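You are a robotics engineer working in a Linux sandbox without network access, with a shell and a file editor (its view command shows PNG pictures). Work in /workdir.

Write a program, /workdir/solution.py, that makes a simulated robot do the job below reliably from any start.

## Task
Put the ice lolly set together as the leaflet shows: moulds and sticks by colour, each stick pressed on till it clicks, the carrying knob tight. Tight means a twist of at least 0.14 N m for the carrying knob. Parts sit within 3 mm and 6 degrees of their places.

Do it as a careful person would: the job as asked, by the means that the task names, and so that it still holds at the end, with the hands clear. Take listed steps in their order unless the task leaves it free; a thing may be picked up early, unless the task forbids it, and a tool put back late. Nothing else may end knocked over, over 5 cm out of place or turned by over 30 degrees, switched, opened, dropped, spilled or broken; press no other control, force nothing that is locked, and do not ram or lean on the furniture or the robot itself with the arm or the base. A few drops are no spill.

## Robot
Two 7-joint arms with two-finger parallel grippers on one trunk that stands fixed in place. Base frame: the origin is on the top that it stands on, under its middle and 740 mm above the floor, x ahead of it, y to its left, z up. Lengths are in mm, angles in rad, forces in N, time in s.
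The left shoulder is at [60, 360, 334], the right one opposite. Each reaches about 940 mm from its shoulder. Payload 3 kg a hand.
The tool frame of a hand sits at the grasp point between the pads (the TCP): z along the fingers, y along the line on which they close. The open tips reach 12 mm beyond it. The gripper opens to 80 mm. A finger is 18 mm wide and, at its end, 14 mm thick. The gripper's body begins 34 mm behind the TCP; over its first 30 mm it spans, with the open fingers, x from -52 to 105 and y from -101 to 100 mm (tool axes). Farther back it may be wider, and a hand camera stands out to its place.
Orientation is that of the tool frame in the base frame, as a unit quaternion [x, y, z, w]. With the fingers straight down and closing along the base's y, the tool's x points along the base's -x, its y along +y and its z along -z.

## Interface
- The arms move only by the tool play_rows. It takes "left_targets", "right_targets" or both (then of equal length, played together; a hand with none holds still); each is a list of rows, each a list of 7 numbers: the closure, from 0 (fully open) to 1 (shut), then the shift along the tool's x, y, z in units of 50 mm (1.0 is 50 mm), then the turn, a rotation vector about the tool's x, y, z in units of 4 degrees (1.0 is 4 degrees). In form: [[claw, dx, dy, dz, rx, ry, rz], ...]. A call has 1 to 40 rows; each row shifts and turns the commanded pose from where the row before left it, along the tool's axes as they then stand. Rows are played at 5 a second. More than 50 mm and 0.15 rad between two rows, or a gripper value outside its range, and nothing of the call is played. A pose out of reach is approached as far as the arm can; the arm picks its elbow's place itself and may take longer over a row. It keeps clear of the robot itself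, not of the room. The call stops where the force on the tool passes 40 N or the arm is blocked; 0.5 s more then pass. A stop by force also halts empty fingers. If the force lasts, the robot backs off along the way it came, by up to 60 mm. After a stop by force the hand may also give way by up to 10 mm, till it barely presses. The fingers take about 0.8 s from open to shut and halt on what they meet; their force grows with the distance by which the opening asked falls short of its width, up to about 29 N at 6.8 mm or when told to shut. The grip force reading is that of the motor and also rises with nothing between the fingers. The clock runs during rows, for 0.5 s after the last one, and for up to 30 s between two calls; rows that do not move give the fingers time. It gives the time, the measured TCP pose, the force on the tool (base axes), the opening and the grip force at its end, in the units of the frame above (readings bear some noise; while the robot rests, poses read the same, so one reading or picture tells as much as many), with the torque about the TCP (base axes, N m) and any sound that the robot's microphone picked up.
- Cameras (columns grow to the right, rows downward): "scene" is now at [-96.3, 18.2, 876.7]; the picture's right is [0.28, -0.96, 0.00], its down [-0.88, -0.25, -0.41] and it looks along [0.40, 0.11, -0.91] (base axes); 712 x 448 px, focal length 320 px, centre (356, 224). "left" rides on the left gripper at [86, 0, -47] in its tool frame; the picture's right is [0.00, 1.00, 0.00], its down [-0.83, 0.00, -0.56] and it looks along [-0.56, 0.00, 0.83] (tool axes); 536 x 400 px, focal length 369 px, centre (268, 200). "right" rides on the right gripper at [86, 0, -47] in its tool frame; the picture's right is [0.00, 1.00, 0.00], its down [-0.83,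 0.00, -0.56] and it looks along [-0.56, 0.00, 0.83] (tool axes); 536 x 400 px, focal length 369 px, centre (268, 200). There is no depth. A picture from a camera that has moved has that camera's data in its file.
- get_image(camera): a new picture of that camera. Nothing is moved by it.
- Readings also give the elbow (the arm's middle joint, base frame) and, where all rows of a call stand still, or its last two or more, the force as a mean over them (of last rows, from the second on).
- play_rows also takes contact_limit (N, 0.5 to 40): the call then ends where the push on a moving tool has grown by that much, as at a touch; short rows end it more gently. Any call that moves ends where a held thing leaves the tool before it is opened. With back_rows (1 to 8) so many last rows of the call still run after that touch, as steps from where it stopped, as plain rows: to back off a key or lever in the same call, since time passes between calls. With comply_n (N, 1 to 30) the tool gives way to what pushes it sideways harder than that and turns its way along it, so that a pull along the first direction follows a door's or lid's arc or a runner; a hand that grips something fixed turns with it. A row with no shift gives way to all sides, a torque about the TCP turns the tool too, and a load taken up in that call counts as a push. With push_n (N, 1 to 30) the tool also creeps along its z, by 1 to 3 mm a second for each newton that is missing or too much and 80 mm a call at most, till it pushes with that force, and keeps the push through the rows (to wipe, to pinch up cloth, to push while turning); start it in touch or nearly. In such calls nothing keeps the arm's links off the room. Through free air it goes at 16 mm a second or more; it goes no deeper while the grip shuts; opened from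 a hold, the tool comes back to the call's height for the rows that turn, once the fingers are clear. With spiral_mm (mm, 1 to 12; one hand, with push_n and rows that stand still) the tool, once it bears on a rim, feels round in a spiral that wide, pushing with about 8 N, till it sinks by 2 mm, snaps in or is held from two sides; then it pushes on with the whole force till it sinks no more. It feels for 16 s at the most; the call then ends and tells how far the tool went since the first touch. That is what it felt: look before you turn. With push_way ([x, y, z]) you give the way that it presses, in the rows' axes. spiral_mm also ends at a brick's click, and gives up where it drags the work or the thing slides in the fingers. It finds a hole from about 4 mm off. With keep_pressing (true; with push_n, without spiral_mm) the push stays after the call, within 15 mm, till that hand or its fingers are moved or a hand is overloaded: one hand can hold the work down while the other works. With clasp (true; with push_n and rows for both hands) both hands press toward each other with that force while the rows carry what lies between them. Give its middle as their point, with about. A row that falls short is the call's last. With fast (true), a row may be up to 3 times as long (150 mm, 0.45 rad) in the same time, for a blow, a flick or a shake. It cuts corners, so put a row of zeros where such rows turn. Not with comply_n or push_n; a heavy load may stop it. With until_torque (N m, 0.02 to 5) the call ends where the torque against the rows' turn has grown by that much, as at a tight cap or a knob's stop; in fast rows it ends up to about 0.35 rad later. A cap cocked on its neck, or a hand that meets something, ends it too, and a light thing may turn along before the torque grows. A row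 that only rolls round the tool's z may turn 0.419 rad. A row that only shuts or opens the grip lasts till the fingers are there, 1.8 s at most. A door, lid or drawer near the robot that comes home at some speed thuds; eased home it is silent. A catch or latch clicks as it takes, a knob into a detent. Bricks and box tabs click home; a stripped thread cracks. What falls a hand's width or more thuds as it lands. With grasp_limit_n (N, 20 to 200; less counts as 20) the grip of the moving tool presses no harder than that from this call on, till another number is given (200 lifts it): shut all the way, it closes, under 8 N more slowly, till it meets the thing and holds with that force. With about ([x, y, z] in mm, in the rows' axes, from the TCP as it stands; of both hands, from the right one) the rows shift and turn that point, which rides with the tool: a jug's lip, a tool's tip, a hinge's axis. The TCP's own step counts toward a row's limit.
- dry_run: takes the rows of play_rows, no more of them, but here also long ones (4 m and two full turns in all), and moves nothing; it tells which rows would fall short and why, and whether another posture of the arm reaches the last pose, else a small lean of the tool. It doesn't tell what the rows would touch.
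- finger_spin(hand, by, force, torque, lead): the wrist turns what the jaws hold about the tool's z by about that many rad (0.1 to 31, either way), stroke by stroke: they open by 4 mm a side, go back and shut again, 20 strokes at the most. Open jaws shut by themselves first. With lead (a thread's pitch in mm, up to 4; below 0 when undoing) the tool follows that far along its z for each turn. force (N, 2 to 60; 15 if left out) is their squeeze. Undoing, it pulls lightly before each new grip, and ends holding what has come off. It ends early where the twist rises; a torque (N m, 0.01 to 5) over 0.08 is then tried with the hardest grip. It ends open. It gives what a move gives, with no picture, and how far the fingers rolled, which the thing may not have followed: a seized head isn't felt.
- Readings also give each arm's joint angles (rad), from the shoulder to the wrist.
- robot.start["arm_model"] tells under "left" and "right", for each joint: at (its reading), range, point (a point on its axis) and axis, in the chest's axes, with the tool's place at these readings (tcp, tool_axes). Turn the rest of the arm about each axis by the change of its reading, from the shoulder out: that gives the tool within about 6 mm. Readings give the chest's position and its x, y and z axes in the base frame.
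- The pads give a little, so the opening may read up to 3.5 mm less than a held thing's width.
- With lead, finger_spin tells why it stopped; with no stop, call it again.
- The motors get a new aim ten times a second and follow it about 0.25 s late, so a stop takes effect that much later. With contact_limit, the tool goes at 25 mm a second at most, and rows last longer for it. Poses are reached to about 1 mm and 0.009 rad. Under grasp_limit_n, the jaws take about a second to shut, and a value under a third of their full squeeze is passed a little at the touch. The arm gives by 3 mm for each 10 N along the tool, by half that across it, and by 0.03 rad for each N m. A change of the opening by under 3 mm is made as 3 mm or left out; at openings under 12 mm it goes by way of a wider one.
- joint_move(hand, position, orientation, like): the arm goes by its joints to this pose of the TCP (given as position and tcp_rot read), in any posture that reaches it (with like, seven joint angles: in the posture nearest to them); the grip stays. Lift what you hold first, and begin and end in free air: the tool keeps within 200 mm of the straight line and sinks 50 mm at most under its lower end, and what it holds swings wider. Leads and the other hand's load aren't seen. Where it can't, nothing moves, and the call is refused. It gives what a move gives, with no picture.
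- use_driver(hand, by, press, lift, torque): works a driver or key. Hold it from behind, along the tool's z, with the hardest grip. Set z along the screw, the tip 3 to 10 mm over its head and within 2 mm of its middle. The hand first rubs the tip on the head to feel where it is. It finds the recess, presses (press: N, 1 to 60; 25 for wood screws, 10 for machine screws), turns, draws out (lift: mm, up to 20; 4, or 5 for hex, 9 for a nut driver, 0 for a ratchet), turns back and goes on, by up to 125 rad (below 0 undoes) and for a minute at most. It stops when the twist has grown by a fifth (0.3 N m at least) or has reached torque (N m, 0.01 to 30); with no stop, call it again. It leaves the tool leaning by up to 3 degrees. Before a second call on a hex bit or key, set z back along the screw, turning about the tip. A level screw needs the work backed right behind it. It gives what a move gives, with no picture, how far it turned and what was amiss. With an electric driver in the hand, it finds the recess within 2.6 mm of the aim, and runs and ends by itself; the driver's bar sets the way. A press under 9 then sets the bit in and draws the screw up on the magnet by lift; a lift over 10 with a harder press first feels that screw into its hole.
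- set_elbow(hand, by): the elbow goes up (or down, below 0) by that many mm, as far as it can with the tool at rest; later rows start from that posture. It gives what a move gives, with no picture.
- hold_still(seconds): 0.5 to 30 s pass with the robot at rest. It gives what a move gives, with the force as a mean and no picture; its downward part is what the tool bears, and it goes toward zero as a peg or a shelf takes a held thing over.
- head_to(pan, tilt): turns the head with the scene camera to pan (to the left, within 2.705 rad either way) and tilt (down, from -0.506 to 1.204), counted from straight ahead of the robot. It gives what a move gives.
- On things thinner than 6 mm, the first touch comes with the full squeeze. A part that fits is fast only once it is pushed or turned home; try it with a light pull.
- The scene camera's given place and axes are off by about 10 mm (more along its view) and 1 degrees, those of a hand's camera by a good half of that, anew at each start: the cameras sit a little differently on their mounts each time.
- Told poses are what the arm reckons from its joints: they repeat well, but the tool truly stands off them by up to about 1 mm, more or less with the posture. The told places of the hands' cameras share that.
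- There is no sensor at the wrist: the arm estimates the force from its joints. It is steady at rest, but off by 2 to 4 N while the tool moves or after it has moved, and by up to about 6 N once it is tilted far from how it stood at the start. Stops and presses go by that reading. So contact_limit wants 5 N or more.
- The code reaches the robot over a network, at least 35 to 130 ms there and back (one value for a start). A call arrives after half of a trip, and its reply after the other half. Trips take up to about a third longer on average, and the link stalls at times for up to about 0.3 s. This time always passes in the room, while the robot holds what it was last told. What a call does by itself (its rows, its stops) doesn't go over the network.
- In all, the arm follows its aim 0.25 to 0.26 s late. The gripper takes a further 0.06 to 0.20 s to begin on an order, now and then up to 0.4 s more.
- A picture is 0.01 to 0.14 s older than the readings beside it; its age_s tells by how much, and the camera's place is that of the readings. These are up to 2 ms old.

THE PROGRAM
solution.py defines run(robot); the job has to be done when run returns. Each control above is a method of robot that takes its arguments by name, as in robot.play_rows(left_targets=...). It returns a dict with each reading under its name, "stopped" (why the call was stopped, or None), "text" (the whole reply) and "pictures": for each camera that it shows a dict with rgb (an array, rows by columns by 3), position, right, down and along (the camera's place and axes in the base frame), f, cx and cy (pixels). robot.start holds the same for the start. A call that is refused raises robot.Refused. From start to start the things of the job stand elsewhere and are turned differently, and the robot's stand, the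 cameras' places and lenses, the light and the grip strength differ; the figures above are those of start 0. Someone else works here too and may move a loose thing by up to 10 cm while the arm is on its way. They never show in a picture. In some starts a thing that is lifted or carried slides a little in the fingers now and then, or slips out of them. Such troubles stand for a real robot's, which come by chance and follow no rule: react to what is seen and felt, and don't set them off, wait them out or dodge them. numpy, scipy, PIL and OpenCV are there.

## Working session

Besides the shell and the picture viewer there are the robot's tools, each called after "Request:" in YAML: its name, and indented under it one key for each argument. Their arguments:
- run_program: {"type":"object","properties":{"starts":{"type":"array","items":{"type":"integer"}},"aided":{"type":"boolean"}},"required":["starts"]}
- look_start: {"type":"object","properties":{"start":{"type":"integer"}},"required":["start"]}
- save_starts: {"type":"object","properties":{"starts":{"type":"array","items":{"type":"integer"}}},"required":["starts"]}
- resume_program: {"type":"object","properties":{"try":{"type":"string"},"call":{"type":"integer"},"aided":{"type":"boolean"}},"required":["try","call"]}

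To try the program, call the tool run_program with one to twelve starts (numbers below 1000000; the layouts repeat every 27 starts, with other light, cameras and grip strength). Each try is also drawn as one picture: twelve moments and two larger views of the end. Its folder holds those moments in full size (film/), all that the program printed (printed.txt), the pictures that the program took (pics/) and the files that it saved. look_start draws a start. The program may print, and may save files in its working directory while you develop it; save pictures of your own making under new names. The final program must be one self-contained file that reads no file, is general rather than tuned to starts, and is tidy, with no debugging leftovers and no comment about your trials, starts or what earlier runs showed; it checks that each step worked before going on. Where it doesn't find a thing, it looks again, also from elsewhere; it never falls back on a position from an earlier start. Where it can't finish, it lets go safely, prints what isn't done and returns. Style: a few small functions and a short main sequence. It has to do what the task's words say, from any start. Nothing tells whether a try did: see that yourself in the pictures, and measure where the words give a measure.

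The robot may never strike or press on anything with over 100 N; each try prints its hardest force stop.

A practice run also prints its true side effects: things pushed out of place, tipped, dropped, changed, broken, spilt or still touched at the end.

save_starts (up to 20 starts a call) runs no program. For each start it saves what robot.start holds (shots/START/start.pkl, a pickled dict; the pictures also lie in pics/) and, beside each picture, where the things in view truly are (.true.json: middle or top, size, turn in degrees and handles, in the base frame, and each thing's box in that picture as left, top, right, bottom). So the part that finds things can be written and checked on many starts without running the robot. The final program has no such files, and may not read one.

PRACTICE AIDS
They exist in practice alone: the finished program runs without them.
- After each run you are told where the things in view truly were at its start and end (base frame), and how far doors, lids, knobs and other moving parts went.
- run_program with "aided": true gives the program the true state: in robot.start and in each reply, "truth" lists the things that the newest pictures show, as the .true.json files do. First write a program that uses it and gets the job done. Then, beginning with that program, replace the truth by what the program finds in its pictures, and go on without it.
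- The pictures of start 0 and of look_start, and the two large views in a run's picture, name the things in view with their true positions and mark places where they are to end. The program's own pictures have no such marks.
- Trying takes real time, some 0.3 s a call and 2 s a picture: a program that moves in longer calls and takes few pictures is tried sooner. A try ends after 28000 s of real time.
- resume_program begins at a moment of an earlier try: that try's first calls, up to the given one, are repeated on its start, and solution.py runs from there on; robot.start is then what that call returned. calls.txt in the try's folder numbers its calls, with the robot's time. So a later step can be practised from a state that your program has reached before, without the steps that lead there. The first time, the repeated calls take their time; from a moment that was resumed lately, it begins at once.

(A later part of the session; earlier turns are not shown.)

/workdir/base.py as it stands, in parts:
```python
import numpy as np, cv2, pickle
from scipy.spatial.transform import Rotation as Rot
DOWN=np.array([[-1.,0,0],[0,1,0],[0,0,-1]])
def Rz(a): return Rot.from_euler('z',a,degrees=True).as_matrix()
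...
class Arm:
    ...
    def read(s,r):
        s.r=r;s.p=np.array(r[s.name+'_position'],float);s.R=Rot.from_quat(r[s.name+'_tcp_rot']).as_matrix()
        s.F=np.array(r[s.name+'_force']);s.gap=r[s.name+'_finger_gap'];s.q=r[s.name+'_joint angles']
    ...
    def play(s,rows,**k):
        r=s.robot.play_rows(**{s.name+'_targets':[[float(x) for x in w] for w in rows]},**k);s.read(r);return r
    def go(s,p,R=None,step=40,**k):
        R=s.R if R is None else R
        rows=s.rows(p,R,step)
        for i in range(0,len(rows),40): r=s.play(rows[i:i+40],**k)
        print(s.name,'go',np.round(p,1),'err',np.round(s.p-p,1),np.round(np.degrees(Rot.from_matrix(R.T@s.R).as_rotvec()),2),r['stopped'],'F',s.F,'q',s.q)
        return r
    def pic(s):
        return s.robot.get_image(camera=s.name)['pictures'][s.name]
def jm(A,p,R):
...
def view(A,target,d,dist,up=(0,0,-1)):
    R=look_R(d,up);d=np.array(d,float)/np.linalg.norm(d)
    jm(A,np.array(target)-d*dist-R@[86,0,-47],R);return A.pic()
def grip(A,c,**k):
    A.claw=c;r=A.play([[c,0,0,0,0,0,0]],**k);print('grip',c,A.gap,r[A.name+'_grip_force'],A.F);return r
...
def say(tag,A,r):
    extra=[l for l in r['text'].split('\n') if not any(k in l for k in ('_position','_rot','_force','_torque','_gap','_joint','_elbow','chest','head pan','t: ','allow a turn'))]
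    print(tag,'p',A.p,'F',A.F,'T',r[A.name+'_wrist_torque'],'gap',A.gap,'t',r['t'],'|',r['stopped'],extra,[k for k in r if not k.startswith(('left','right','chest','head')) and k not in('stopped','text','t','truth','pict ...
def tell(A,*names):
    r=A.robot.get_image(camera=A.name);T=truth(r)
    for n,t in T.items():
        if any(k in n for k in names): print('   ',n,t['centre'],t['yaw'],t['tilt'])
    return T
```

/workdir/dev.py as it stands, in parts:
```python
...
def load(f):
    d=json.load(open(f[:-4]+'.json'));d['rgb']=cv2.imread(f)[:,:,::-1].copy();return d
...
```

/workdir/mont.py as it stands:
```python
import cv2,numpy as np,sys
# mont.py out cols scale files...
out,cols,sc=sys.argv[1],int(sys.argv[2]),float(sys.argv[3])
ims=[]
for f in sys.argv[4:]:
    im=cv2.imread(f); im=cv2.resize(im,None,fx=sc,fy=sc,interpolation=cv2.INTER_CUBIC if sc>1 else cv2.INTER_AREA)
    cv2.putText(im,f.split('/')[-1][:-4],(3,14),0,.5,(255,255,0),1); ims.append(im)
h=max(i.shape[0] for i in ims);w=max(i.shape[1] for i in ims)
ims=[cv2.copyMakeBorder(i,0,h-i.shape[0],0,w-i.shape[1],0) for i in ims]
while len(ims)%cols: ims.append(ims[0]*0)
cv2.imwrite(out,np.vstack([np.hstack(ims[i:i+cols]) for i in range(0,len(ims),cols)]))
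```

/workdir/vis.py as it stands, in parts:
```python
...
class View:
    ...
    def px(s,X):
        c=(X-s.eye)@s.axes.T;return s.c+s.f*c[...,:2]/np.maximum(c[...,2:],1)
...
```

Request:
resume_program:
  try: "runs/007_start3"
  call: 73
  aided: true

```text
start 3: the program ran to its end; ended at 128 s after 32 calls; force stops 1, the hardest at 40 N; side effects: none; picture: runs/009_start3/film.png
truly, at the start (base frame, mm): ice lolly stand middle [252.0, 35.0, 32.0], turned -179.0 degrees; red lolly mould middle [348.0, 293.0, 42.0], turned -95.0 degrees; yellow lolly mould middle [274.0, 369.0, 42.0], turned -95.0 degrees; green lolly mould middle [263.0, 230.0, 42.0], turned -95.0 degrees; blue lolly mould middle [343.0, 223.0, 42.0], turned -95.0 degrees; purple lolly mould middle [354.0, 363.0, 42.0], turned -95.0 degrees; white lolly mould middle [269.0, 300.0, 42.0], turned -95.0 degrees; red lolly stick middle [266.0, -256.0, 46.0], turned -104.0 degrees; yellow lolly stick middle [379.0, -140.0, 46.0], turned -104.0 degrees; green lolly stick middle [284.0, -189.0, 46.0], turned -104.0 degrees; blue lolly stick middle [301.0, -121.0, 46.0], turned -104.0 degrees; purple lolly stick middle [361.0, -208.0, 46.0], turned -104.0 degrees; white lolly stick middle [344.0, -276.0, 46.0], turned -104.0 degrees; carrying knob middle [418.0, 287.0, 57.0], turned -95.0 degrees; bread crumbs canister middle [800.0, -100.0, 285.0], turned 19.0 degrees; ice lolly set leaflet middle [565.0, 60.0, 133.0], turned -90.0 degrees
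truly, at the end (base frame, mm): ice lolly stand middle [252.0, 35.0, 32.0], turned -179.0 degrees; red lolly mould middle [348.0, 293.0, 42.0], turned -95.0 degrees; yellow lolly mould middle [274.0, 369.0, 42.0], turned -95.0 degrees; green lolly mould middle [263.0, 230.0, 42.0], turned -95.0 degrees; blue lolly mould middle [283.0, -18.0, 50.0], turned -143.0 degrees; purple lolly mould middle [354.0, 363.0, 42.0], turned -95.0 degrees; white lolly mould middle [269.0, 300.0, 42.0], turned -95.0 degrees; red lolly stick middle [266.0, -256.0, 46.0], turned -104.0 degrees; green lolly stick middle [284.0, -189.0, 46.0], turned -104.0 degrees; blue lolly stick middle [283.0, -18.0, 83.0], turned -88.0 degrees; white lolly stick middle [344.0, -276.0, 46.0], turned -104.0 degrees; carrying knob middle [439.0, 326.0, 31.0], turned -50.0 degrees; stick holder middle [322.0, -198.0, 22.0], turned -104.0 degrees; ice lolly set leaflet middle [565.0, 60.0, 133.0], turned -90.0 degrees; rice vinegar bottle middle [800.0, 250.0, 320.0], turned -11.0 degrees; mould holder middle [343.0, 293.0, 15.0], turned -95.0 degrees
ean force: [0.19, 0.22, 1.08]', 'right_mean force: [-0.34, -0.87, 1.8]', 'stops so far: 1, the hardest at 40 N', 'stopped in row 5 (right hand): the force on the tool passed its limit at 40 N (the readings are from after the stop); the commanded pose is now the measured one'] ['stops so far', 'stopped in row 5 (right hand)']
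    ice lolly stand [252.0, 35.0, 32.0] -179.0 0
    carrying knob [439.0, 326.0, 31.0] -50.0 81
spin p [253.3  36.   76.2] F [-0.2 -2.4  1.6] T [0.32, 0.1, -0.18] gap 0.0 t 121.6 | the jaws are shut, and hold nothing ['left_mean force: [-0.22, -0.16, 0.61]', 'right_mean force: [-0.23, -2.45, 1.61]', 'stops so far: 1, the hardest at 40 N', 'fingers rolled: 0.0', 'strokes: 0', 'stopped: the jaws are shut, and hold nothing'] ['stops so far', 'fingers rolled', 'strokes']
    ice lolly stand [252.0, 35.0, 32.0] -179.0 0
    carrying knob [439.0, 326.0, 31.0] -50.0 81
{'name': 'carrying knob', 'centre': [439.0, 326.0, 31.0], 'size': [38.0, 38.0, 82.0], 'yaw': -50.0, 'tilt': 81, 'foot_top_z': [1.0, 61.0]}
spin p [253.3  36.   76.2] F [-0.2 -2.5  1.7] T [0.34, 0.12, -0.16] gap 0.0 t 123.8 | the jaws are shut, and hold nothing ['left_mean force: [-0.25, -0.15, 0.59]', 'right_mean force: [-0.24, -2.46, 1.6]', 'stops so far: 1, the hardest at 40 N', 'fingers rolled: 0.0', 'strokes: 0', 'stopped: the jaws are shut, and hold nothing'] ['stops so far', 'fingers rolled', 'strokes']
    ice lolly stand [252.0, 35.0, 32.0] -179.0 0
    carrying knob [439.0, 326.0, 31.0] -50.0 81
{'name': 'carrying knob', 'centre': [439.0, 326.0, 31.0], 'size': [38.0, 38.0, 82.0], 'yaw': -50.0, 'tilt': 81, 'foot_top_z': [1.0, 61.0]}
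spin p [253.3  36.   76.2] F [-0.4 -2.5  1.6] T [0.34, 0.09, -0.16] gap 0.0 t 126.0 | the jaws are shut, and hold nothing ['left_mean force: [-0.26, -0.19, 0.61]', 'right_mean force: [-0.25, -2.46, 1.61]', 'stops so far: 1, the hardest at 40 N', 'fingers rolled: 0.0', 'strokes: 0', 'stopped: the jaws are shut, and hold nothing'] ['stops so far', 'fingers rolled', 'strokes']
    ice lolly stand [252.0, 35.0, 32.0] -179.0 0
    carrying knob [439.0, 326.0, 31.0] -50.0 81
{'name': 'carrying knob', 'centre': [439.0, 326.0, 31.0], 'size': [38.0, 38.0, 82.0], 'yaw': -50.0, 'tilt': 81, 'foot_top_z': [1.0, 61.0]}
right go [253.  35. 220.] err [-0.3 -1.1  0.1] [-0.08 -0.31  0.  ] None F [0.  0.4 1. ] q [1.101, -0.154, 0.016, 2.569, -0.002, 0.723, 0.068]
    ice lolly stand [252.0, 35.0, 32.0] -179.0 0
    carrying knob [439.0, 326.0, 31.0] -50.0 81
```

```bash
cd /workdir; D=$(ls -d runs/* | tail -1); cat $D/printed.txt | cut -c1-420; P=$D/pics;  python3 mont.py v/a.png 4 .9 $(ls $P/*.png | grep -v 000| sed -n '1,12p')
```

```text
[281.3 -18.2 191.4] [1.086, -0.178, -0.093, 2.688, -0.03, 0.628, -0.03] [480.5 299.4 399.6] [-0.101, -0.428, 0.211, 2.325, 0.093, 1.241, 0.061]
it found no way there; nothing moved
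left jm [420 480 450] err [ 0.   0.7 -0.3] dq [-0.01  0.    0.   -0.    0.   -0.   -0.  ] m 0.72 None 1.5
right jm [418. 287. 200.] err [-0.1 -0.5  0.2] dq [-0.01 -0.    0.01  0.   -0.01 -0.   -0.  ] m 0.99 None 4.4
right go [418. 287. 140.] err [ 0.3  0.6 -0.3] [0.   0.   0.47] None F [-0.9 -2.7  0.2] q [1.086, 0.815, -0.026, 1.342, 0.023, 0.984, 0.356]
right go [418. 287.  92.] err [ 0.  -0.2  0.7] [ 0.04 -0.11 -0.11] None F [ 1.2 -1.9  0.4] q [1.082, 0.887, -0.021, 1.344, 0.021, 0.909, 0.358]
grip 1 36.5 21.3 [ 1.3 -1.9  0.4]
right go [418. 287. 200.] err [-0.4  0.1 -0.4] [0. 0. 0.] stopped in row 3 (right hand): the held thing left the tool; the commanded pose is now the measured one F [ 0.6 -0.6  1.2] q [1.077, 0.733, -0.016, 1.325, 0.01, 1.082, 0.363]
    carrying knob [439.0, 326.0, 31.0] -50.0 81
right jm [380.   0. 330.] err [ 0.  -0.8  0.3] dq [-0.01 -0.    0.    0.    0.   -0.01 -0.01] m 0.74 None 2.5
left jm [480 300 400] err [-0.9  0.8  0.1] dq [ 0.01 -0.   -0.01  0.   -0.   -0.    0.  ] m 0.71 None 12.1
left jm [380. 143. 375.] err [-0.3  0.1 -0.5] dq [ 0.04  0.   -0.03  0.   -0.01 -0.02  0.01] m 0.29 None 4.2
right jm [380.   0. 330.] err [-0.1  0.   0. ] dq [-0.01  0.    0.01  0.    0.01 -0.   -0.  ] m 0.74 None 7.9
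left jm [480 300 400] err [-0.5  0.2  0. ] dq [-0.01 -0.    0.01  0.    0.01  0.   -0.01] m 0.71 None 5.2
right jm [253.  35. 220.] err [-0.4  0.4 -0.1] dq [-0.1   0.    0.11 -0.    0.01 -0.   -0.01] m 0.47 None 4.7
right go [253.  35. 160.] err [ 0.1 -0.6 -0.5] [-0.06  0.1  -0.  ] None F [ 0.6 -2.2  0. ] q [1.138, -0.009, -0.023, 2.599, -0.007, 0.552, 0.072]
right go [253.  35. 145.] err [ 0.1 -0.1  0.1] [ 0.06 -0.1   0.  ] None F [-1.5 -0.9  2.7] q [1.136, 0.033, -0.019, 2.601, -0.005, 0.51, 0.072]
    ice lolly stand [252.0, 35.0, 32.0] -179.0 0
    carrying knob [439.0, 326.0, 31.0] -50.0 81
spiral p [253.4  36.1  76.2] F [-0.3 -2.5  1.6] T [0.33, 0.1, -0.18] gap 0.0 t 119.5 | stopped in row 5 (right hand): the force on the tool passed its limit at 40 N (the readings are from after the stop); the commanded pose is now the measured one ['left_mean force: [0.19, 0.22, 1.08]', 'right_mean force: [-0.34, -0.87, 1.8]', 'stops so far: 1, the hardest at 40 N', 'stopped in row 5 (right hand): the force on the to
    ice lolly stand [252.0, 35.0, 32.0] -179.0 0
    carrying knob [439.0, 326.0, 31.0] -50.0 81
spin p [253.3  36.   76.2] F [-0.2 -2.4  1.6] T [0.32, 0.1, -0.18] gap 0.0 t 121.6 | the jaws are shut, and hold nothing ['left_mean force: [-0.22, -0.16, 0.61]', 'right_mean force: [-0.23, -2.45, 1.61]', 'stops so far: 1, the hardest at 40 N', 'fingers rolled: 0.0', 'strokes: 0', 'stopped: the jaws are shut, and hold nothing'] ['stops so far', 'fingers rolled', 'strokes']
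    ice lolly stand [252.0, 35.0, 32.0] -179.0 0
    carrying knob [439.0, 326.0, 31.0] -50.0 81
{'name': 'carrying knob', 'centre': [439.0, 326.0, 31.0], 'size': [38.0, 38.0, 82.0], 'yaw': -50.0, 'tilt': 81, 'foot_top_z': [1.0, 61.0]}
spin p [253.3  36.   76.2] F [-0.2 -2.5  1.7] T [0.34, 0.12, -0.16] gap 0.0 t 123.8 | the jaws are shut, and hold nothing ['left_mean force: [-0.25, -0.15, 0.59]', 'right_mean force: [-0.24, -2.46, 1.6]', 'stops so far: 1, the hardest at 40 N', 'fingers rolled: 0.0', 'strokes: 0', 'stopped: the jaws are shut, and hold nothing'] ['stops so far', 'fingers rolled', 'strokes']
    ice lolly stand [252.0, 35.0, 32.0] -179.0 0
    carrying knob [439.0, 326.0, 31.0] -50.0 81
{'name': 'carrying knob', 'centre': [439.0, 326.0, 31.0], 'size': [38.0, 38.0, 82.0], 'yaw': -50.0, 'tilt': 81, 'foot_top_z': [1.0, 61.0]}
spin p [253.3  36.   76.2] F [-0.4 -2.5  1.6] T [0.34, 0.09, -0.16] gap 0.0 t 126.0 | the jaws are shut, and hold nothing ['left_mean force: [-0.26, -0.19, 0.61]', 'right_mean force: [-0.25, -2.46, 1.61]', 'stops so far: 1, the hardest at 40 N', 'fingers rolled: 0.0', 'strokes: 0', 'stopped: the jaws are shut, and hold nothing'] ['stops so far', 'fingers rolled', 'strokes']
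    ice lolly stand [252.0, 35.0, 32.0] -179.0 0
    carrying knob [439.0, 326.0, 31.0] -50.0 81
{'name': 'carrying knob', 'centre': [439.0, 326.0, 31.0], 'size': [38.0, 38.0, 82.0], 'yaw': -50.0, 'tilt': 81, 'foot_top_z': [1.0, 61.0]}
right go [253.  35. 220.] err [-0.3 -1.1  0.1] [-0.08 -0.31  0.  ] None F [0.  0.4 1. ] q [1.101, -0.154, 0.016, 2.569, -0.002, 0.723, 0.068]
    ice lolly stand [252.0, 35.0, 32.0] -179.0 0
    carrying knob [439.0, 326.0, 31.0] -50.0 81
```

```bash
cd /workdir
python3 - <<'E'
s=open('base.py').read()
s=s.replace("import numpy as np, cv2, pickle","import numpy as np, cv2, pickle, builtins\nLOG=open('log.txt','w')\ndef print(*a): builtins.print(*a,file=LOG,flush=True)")
s=s.replace("'allow a turn'","'allow a turn','left_mean','right_mean'").replace(",[k for k in r if not k.startswith(('left','right','chest','head')) and k not in('stopped','text','t','truth','pictures')])",")")
open('base.py','w').write(s)
E
cat kin.py base.py > solution.py; cat >> solution.py <<'E'
def run(robot):
    L=Arm(robot,'left');R=Arm(robot,'right');R.claw=.3
    S=np.array([357,15,0.]);K=np.array([449,293,0.])
    L.go([500,200,400]);R.go([450,-225,400]);jm(L,[420,520,450],DOWN)
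    jm(R,S+[0,0,300],Rz(54)@DOWN)
    jm(R,K+[0,0,250],Rz(9+45)@DOWN);R.pic()
    R.go(K+[0,0,140]);R.pic();R.go(K+[0,0,92],step=15);grip(R,1);R.go(K+[0,0,250]);tell(R,'knob')
    if R.gap<20: return
    P=np.array([380,0,330.])
    jm(R,P,Rz(0)@DOWN)
    jm(L,[480,300,400],DOWN)
    view(L,P+[0,0,0],[0,-1,0],230)
    jm(R,P,Rz(35)@DOWN);L.pic()
    jm(L,[480,300,400],DOWN)
    jm(R,S+[0,0,220],Rz(60)@DOWN);R.pic()
    R.go(S+[0,0,160]);R.go(S+[0,0,145]);tell(R,'knob','stand')
    if R.gap<20: return
    r=R.play([[1,0,0,0,0,0,0]]*5,push_n=8,spiral_mm=4);say('spiral',R,r)
    tell(R,'knob','stand')
    for i in range(3):
        r=robot.finger_spin(hand='right',by=12,force=15,torque=.2,lead=1.25);R.read(r);say('spin',R,r)
        tell(R,'knob','stand')
    R.claw=.3;R.go(S+[0,0,220]);tell(R,'knob','stand')
E
```

```text
(no output)
```

Request:
run_program:
  starts: [10]
  aided: true

```text
start 10: the program ran to its end; ended at 192 s after 34 calls; force stops 0; side effects: none; picture: runs/010_start10/film.png
truly, at the start (base frame, mm): ice lolly stand middle [357.0, 15.0, 32.0], turned 77.0 degrees; red lolly mould middle [380.0, 282.0, 42.0], turned -81.0 degrees; yellow lolly mould middle [290.0, 339.0, 42.0], turned -81.0 degrees; green lolly mould middle [312.0, 201.0, 42.0], turned -81.0 degrees; blue lolly mould middle [391.0, 213.0, 42.0], turned -81.0 degrees; purple lolly mould middle [369.0, 351.0, 42.0], turned -81.0 degrees; white lolly mould middle [301.0, 270.0, 42.0], turned -81.0 degrees; red lolly stick middle [377.0, -298.0, 46.0], turned -84.0 degrees; yellow lolly stick middle [442.0, -151.0, 46.0], turned -84.0 degrees; green lolly stick middle [370.0, -228.0, 46.0], turned -84.0 degrees; blue lolly stick middle [363.0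, -159.0, 46.0], turned -84.0 degrees; purple lolly stick middle [449.0, -221.0, 46.0], turned -84.0 degrees; white lolly stick middle [456.0, -290.0, 46.0], turned -84.0 degrees; carrying knob middle [449.0, 293.0, 57.0], turned -81.0 degrees; ice lolly set leaflet middle [615.0, 10.0, 133.0], turned -90.0 degrees; stick holder middle [410.0, -224.0, 22.0], turned -84.0 degrees
truly, at the end (base frame, mm): ice lolly stand middle [352.0, 9.0, 32.0], turned 74.0 degrees; red lolly mould middle [380.0, 282.0, 42.0], turned -81.0 degrees; yellow lolly mould middle [290.0, 339.0, 42.0], turned -81.0 degrees; green lolly mould middle [312.0, 201.0, 42.0], turned -81.0 degrees; blue lolly mould middle [391.0, 213.0, 42.0], turned -81.0 degrees; purple lolly mould middle [369.0, 351.0, 42.0], turned -81.0 degrees; white lolly mould middle [301.0, 270.0, 42.0], turned -81.0 degrees; red lolly stick middle [377.0, -298.0, 46.0], turned -84.0 degrees; yellow lolly stick middle [442.0, -151.0, 46.0], turned -84.0 degrees; green lolly stick middle [370.0, -228.0, 46.0], turned -84.0 degrees; blue lolly stick middle [363.0, -159.0, 46.0], turned -84.0 degrees; purple lolly stick middle [449.0, -221.0, 46.0], turned -84.0 degrees; white lolly stick middle [456.0, -290.0, 46.0], turned -84.0 degrees; carrying knob middle [352.0, 9.0, 91.0], turned 21.0 degrees; ice lolly set leaflet middle [615.0, 10.0, 133.0], turned -90.0 degrees; stick holder middle [410.0, -224.0, 22.0], turned -84.0 degrees
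```

```bash
cd /workdir; D=$(ls -d runs/* | tail -1); grep -v " jm " $D/log.txt | tail -n +5| cut -c1-380; P=$D/pics;  python3 mont.py v/a.png 4 .9 $(ls $P/*.png | grep -v 000| sed -n '2,9p')
```

```text
grip 1 36.3 22.8 [-0.2  1.1  0. ]
right go [449. 293. 250.] err [-1.  -0.2  0.1] [-0.   0.   0.1] None F [-0.6  1.  -0.3] q [0.911, 0.792, 0.199, 1.105, -0.148, 1.258, 0.157]
    carrying knob [448.0, 293.0, 215.0] -81.0 0
right go [357.  15. 160.] err [ 0.5 -0.4  0.1] [-0.    0.    0.06] None F [-1.3  0.  -0.8] q [0.899, 0.087, 0.0, 2.47, -0.002, 0.585, -0.148]
right go [357.  15. 145.] err [-0.5  0.7  0.2] [ 0.   -0.   -0.16] None F [-2.1 -0.6 -0.7] q [0.899, 0.124, 0.003, 2.471, -0.003, 0.546, -0.145]
    ice lolly stand [357.0, 15.0, 32.0] 77.0 0
    carrying knob [357.0, 16.0, 110.0] -75.0 0
spiral p [351.6  13.8 133.9] F [-1.8  4.5 -0.4] T [-0.07, 0.06, 0.08] gap 36.3 t 42.5 | stopped in row 5 (right hand): it sank and bears again, or is held from two sides; the commanded pose is now the measured one ['the right tool went since the first touch: [-5.7, -0.8, -0.2]', 'stopped in row 5 (right hand): it sank and bears again, or is held from two sides; the commanded po
    ice lolly stand [351.0, 14.0, 32.0] 78.0 0
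    carrying knob [351.0, 14.0, 99.0] -75.0 0
spin p [351.9   8.3 130.6] F [-1.4  0.6  1.5] T [-0.14, 0.06, 0.32] gap 55.5 t 94.1 | None ['fingers rolled: 12.008', 'strokes: 6']
    ice lolly stand [352.0, 9.0, 32.0] 74.0 0
    carrying knob [352.0, 9.0, 96.0] -43.0 0
spin p [352.    8.6 127.8] F [-0.4  0.4  0.1] T [-0.03, 0.18, -0.01] gap 55.5 t 147.4 | None ['fingers rolled: 12.008', 'strokes: 6']
    ice lolly stand [352.0, 9.0, 32.0] 74.0 0
    carrying knob [352.0, 9.0, 94.0] -11.0 0
spin p [352.7   9.2 124.6] F [-0.1  2.   0.2] T [-0.27, 0.04, 0.22] gap 55.5 t 190.4 | None ['fingers rolled: 12.008', 'strokes: 5']
    ice lolly stand [352.0, 9.0, 32.0] 74.0 0
    carrying knob [352.0, 9.0, 91.0] 21.0 0
right go [357.  15. 220.] err [-0.6 -0.9  1. ] [-0.38 -0.15 -0.11] None F [-1.6  1.4 -1. ] q [0.634, -0.044, 0.269, 2.431, 0.005, 0.766, 1.318]
    ice lolly stand [352.0, 9.0, 32.0] 74.0 0
    carrying knob [352.0, 9.0, 91.0] 21.0 0
```

View /workdir/v/a.png

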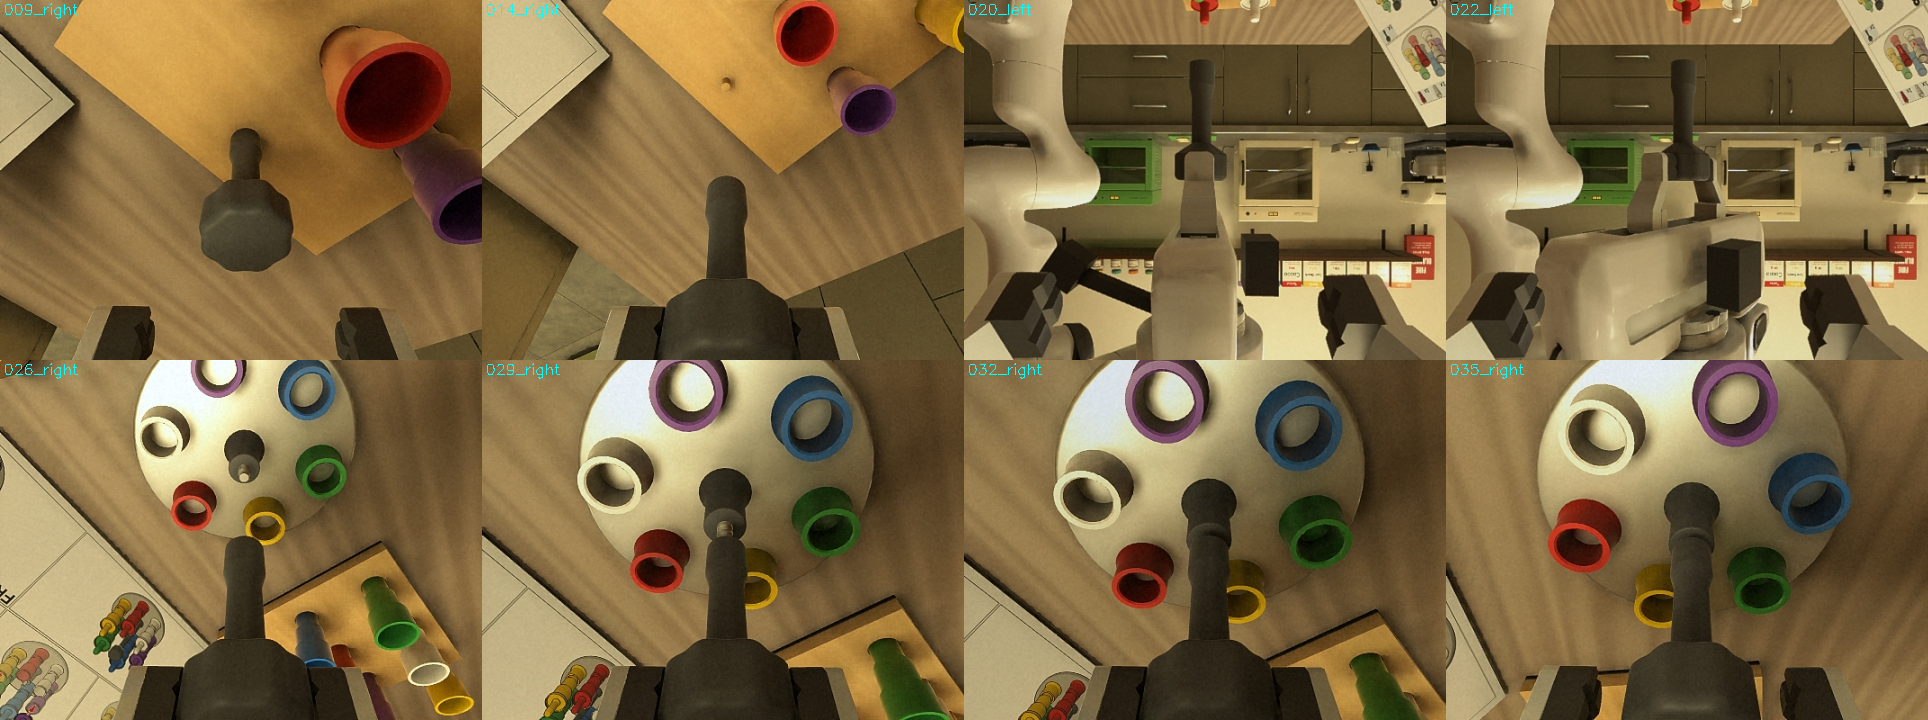

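```bash
cd /workdir; tail -4 runs/010_start10/calls.txt
cat kin.py base.py > solution.py; cat >> solution.py <<'E'
def run(robot):
    L=Arm(robot,'left');R=Arm(robot,'right');R.claw=.3
    for i in range(3):
        r=robot.finger_spin(hand='right',by=6,force=15,torque=.2,lead=1.25);R.read(r);say('spin',R,r)
        tell(R,'knob','stand')
    grip(R,1)
    r=R.play([[1,0,0,0,0,0,0]]*8,push_n=20);say('push',R,r);tell(R,'knob','stand')
    for i in range(8):
        r=R.play([[1,0,0,0,0,0,.25]]*3+[[1,0,0,0,0,0,0]]*2,push_n=20);say('turn',R,r);tell(R,'knob','stand')
    grip(R,.3);R.go(R.p+[0,0,100]);tell(R,'knob','stand')
E
```

```text
31 190.4 s finger_spin
32 190.5 s get_image
33 191.7 s play_rows
34 191.8 s get_image
```

Request:
resume_program:
  try: "runs/010_start10"
  call: 32
  aided: true

```text
start 10: the program ran to its end; ended at 259 s after 28 calls; force stops 0; side effects: none; picture: runs/011_start10/film.png
truly, at the start (base frame, mm): ice lolly stand middle [357.0, 15.0, 32.0], turned 77.0 degrees; red lolly mould middle [380.0, 282.0, 42.0], turned -81.0 degrees; yellow lolly mould middle [290.0, 339.0, 42.0], turned -81.0 degrees; green lolly mould middle [312.0, 201.0, 42.0], turned -81.0 degrees; blue lolly mould middle [391.0, 213.0, 42.0], turned -81.0 degrees; purple lolly mould middle [369.0, 351.0, 42.0], turned -81.0 degrees; white lolly mould middle [301.0, 270.0, 42.0], turned -81.0 degrees; red lolly stick middle [377.0, -298.0, 46.0], turned -84.0 degrees; yellow lolly stick middle [442.0, -151.0, 46.0], turned -84.0 degrees; green lolly stick middle [370.0, -228.0, 46.0], turned -84.0 degrees; blue lolly stick middle [363.0, -159.0, 46.0], turned -84.0 degrees; purple lolly stick middle [449.0, -221.0, 46.0],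 turned -84.0 degrees; white lolly stick middle [456.0, -290.0, 46.0], turned -84.0 degrees; carrying knob middle [449.0, 293.0, 57.0], turned -81.0 degrees; ice lolly set leaflet middle [615.0, 10.0, 133.0], turned -90.0 degrees; stick holder middle [410.0, -224.0, 22.0], turned -84.0 degrees
truly, at the end (base frame, mm): ice lolly stand middle [352.0, 9.0, 32.0], turned 69.0 degrees; red lolly mould middle [380.0, 282.0, 42.0], turned -81.0 degrees; yellow lolly mould middle [290.0, 339.0, 42.0], turned -81.0 degrees; green lolly mould middle [312.0, 201.0, 42.0], turned -81.0 degrees; blue lolly mould middle [391.0, 213.0, 42.0], turned -81.0 degrees; purple lolly mould middle [369.0, 351.0, 42.0], turned -81.0 degrees; white lolly mould middle [301.0, 270.0, 42.0], turned -81.0 degrees; red lolly stick middle [377.0, -298.0, 46.0], turned -84.0 degrees; yellow lolly stick middle [442.0, -151.0, 46.0], turned -84.0 degrees; green lolly stick middle [370.0, -228.0, 46.0], turned -84.0 degrees; blue lolly stick middle [363.0, -159.0, 46.0], turned -84.0 degrees; purple lolly stick middle [449.0, -221.0, 46.0], turned -84.0 degrees; white lolly stick middle [456.0, -290.0, 46.0], turned -84.0 degrees; carrying knob middle [352.0, 9.0, 91.0], turned -82.0 degrees; ice lolly set leaflet middle [615.0, 10.0, 133.0], turned -90.0 degrees; stick holder middle [410.0, -224.0, 22.0], turned -84.0 degrees
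```

```bash
cd /workdir; D=$(ls -d runs/* | tail -1); cat $D/log.txt | cut -c1-300 | sed 's/ice lolly //;s/carrying //' | paste -sd' ' | sed 's/ \(spin\|turn\|push\|grip\) /\n\1 /g;s/   */ /g'
```

```text
spin p [351.7 9.1 123.7] F [-2. 1.3 -0.1] T [-0.17, -0.1, 0.02] gap 55.7 t 214.7 | the twist at the wrist rose to the torque asked for ['fingers rolled: 1.501', 'strokes: 3', 'stopped: the twist at the wrist rose to the torque asked for'] stand [352.0, 9.0, 32.0] 69.0 0 knob [352.0, 9.0, 91.0] -75.0 0
spin p [351.7 9. 123.5] F [-1.1 2.2 0.5] T [-0.33, 0.11, 0.21] gap 56.4 t 227.2 | the twist at the wrist rose to the torque asked for ['fingers rolled: 0.035', 'strokes: 2', 'stopped: the twist at the wrist rose to the torque asked for'] stand [352.0, 9.0, 32.0] 69.0 0 knob [352.0, 9.0, 91.0] -78.0 0
spin p [351.6 9.4 123.3] F [-0.5 1.7 0.8] T [-0.22, 0.04, 0.28] gap 55.5 t 239.7 | the twist at the wrist rose to the torque asked for ['fingers rolled: 0.035', 'strokes: 2', 'stopped: the twist at the wrist rose to the torque asked for'] stand [352.0, 9.0, 32.0] 69.0 0 knob [352.0, 9.0, 91.0] -78.0 0
grip 1 36.5 22.9 [-0.4 1.7 0.9]
push p [351.7 9.6 123.3] F [-5. -4.1 20.2] T [-0.34, 0.2, 0.37] gap 36.5 t 243.6 | None [] stand [352.0, 9.0, 32.0] 69.0 0 knob [352.0, 9.0, 91.0] -78.0 0
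turn p [351.8 9.6 123.2] F [-5.6 -5. 20. ] T [-0.27, 0.15, 0.47] gap 36.5 t 245.2 | None [] stand [352.0, 9.0, 32.0] 69.0 0 knob [352.0, 9.0, 91.0] -81.0 0
turn p [351.6 9.6 123.1] F [-6.1 -4.3 19.2] T [-0.18, 0.26, 0.4] gap 36.5 t 246.9 | None [] stand [352.0, 9.0, 32.0] 69.0 0 knob [352.0, 9.0, 91.0] -82.0 0
turn p [352. 9.5 122.2] F [-5.9 -3.4 22.2] T [-0.2, 0.1, 0.57] gap 36.5 t 248.5 | None [] stand [352.0, 9.0, 32.0] 69.0 0 knob [352.0, 9.0, 91.0] -82.0 0
turn p [352.1 9.5 121.6] F [-5.4 -3.9 22.7] T [-0.29, 0.16, 0.54] gap 36.7 t 250.2 | None [] stand [352.0, 9.0, 32.0] 69.0 0 knob [352.0, 9.0, 91.0] -82.0 0
turn p [352.1 9.5 120.4] F [-6.2 -3.2 20.9] T [-0.33, 0.28, 0.58] gap 36.5 t 251.8 | None [] stand [352.0, 9.0, 32.0] 69.0 0 knob [352.0, 9.0, 91.0] -82.0 0
turn p [352. 9.8 119.5] F [-5.7 -1.4 18.7] T [-0.28, 0.31, 0.45] gap 36.5 t 253.5 | None [] stand [352.0, 9.0, 32.0] 69.0 0 knob [352.0, 9.0, 91.0] -82.0 0
turn p [352.2 9.9 118.7] F [-6.8 -3.5 20.9] T [-0.09, 0.19, 0.38] gap 36.5 t 255.1 | None [] stand [352.0, 9.0, 32.0] 69.0 0 knob [352.0, 9.0, 91.0] -82.0 0
turn p [352.2 10.2 117.8] F [-2.2 -3.3 19.3] T [-0.03, 0.0, 0.55] gap 36.3 t 256.8 | None [] stand [352.0, 9.0, 32.0] 69.0 0 knob [352.0, 9.0, 91.0] -82.0 0
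grip 0.3 56.2 0.1 [0. 0.9 0.9] right go [352. 10.2 217.8] err [-0.2 -0.4 -7.7] [-0.5 0.49 0.97] None F [-0.6 1.4 0.2] q [0.384, -0.04, 0.522, 2.456, 0.014, 0.738, -0.67] stand [352.0, 9.0, 32.0] 69.0 0 knob [352.0, 9.0, 91.0] -82.0 0
```

```bash
cd /workdir
python3 - <<'E'
import cv2,numpy as np
from vis import *;from dev import *
out=[]
for f,z0 in (('runs/006_start3/pics/036_left.png',264),('runs/007_start3/pics/062_left.png',266),('runs/010_start10/pics/022_left.png',254)):
    v=View(load(f));S=9
    x,z=np.meshgrid(np.arange(-32*S,32*S)/S,np.arange(90*S,-10*S,-1)/S)
    im=cv2.remap(v.rgb,*[a.astype(np.float32) for a in np.moveaxis(v.px(np.stack([380+x,0*x,z0+z],-1)),-1,0)],cv2.INTER_CUBIC)[:,:,::-1].copy()
    im=((im/255.)**.6*255).astype(np.uint8)
    for k in range(-10,90,5): cv2.line(im,(0,(90-k)*S),(20,(90-k)*S),(0,0,255));cv2.putText(im,str(k),(22,(90-k)*S+4),0,.4,(0,0,255))
    out.append(im)
cv2.imwrite('v/a.png',np.hstack(out))
E
```

```text
(no output)
```

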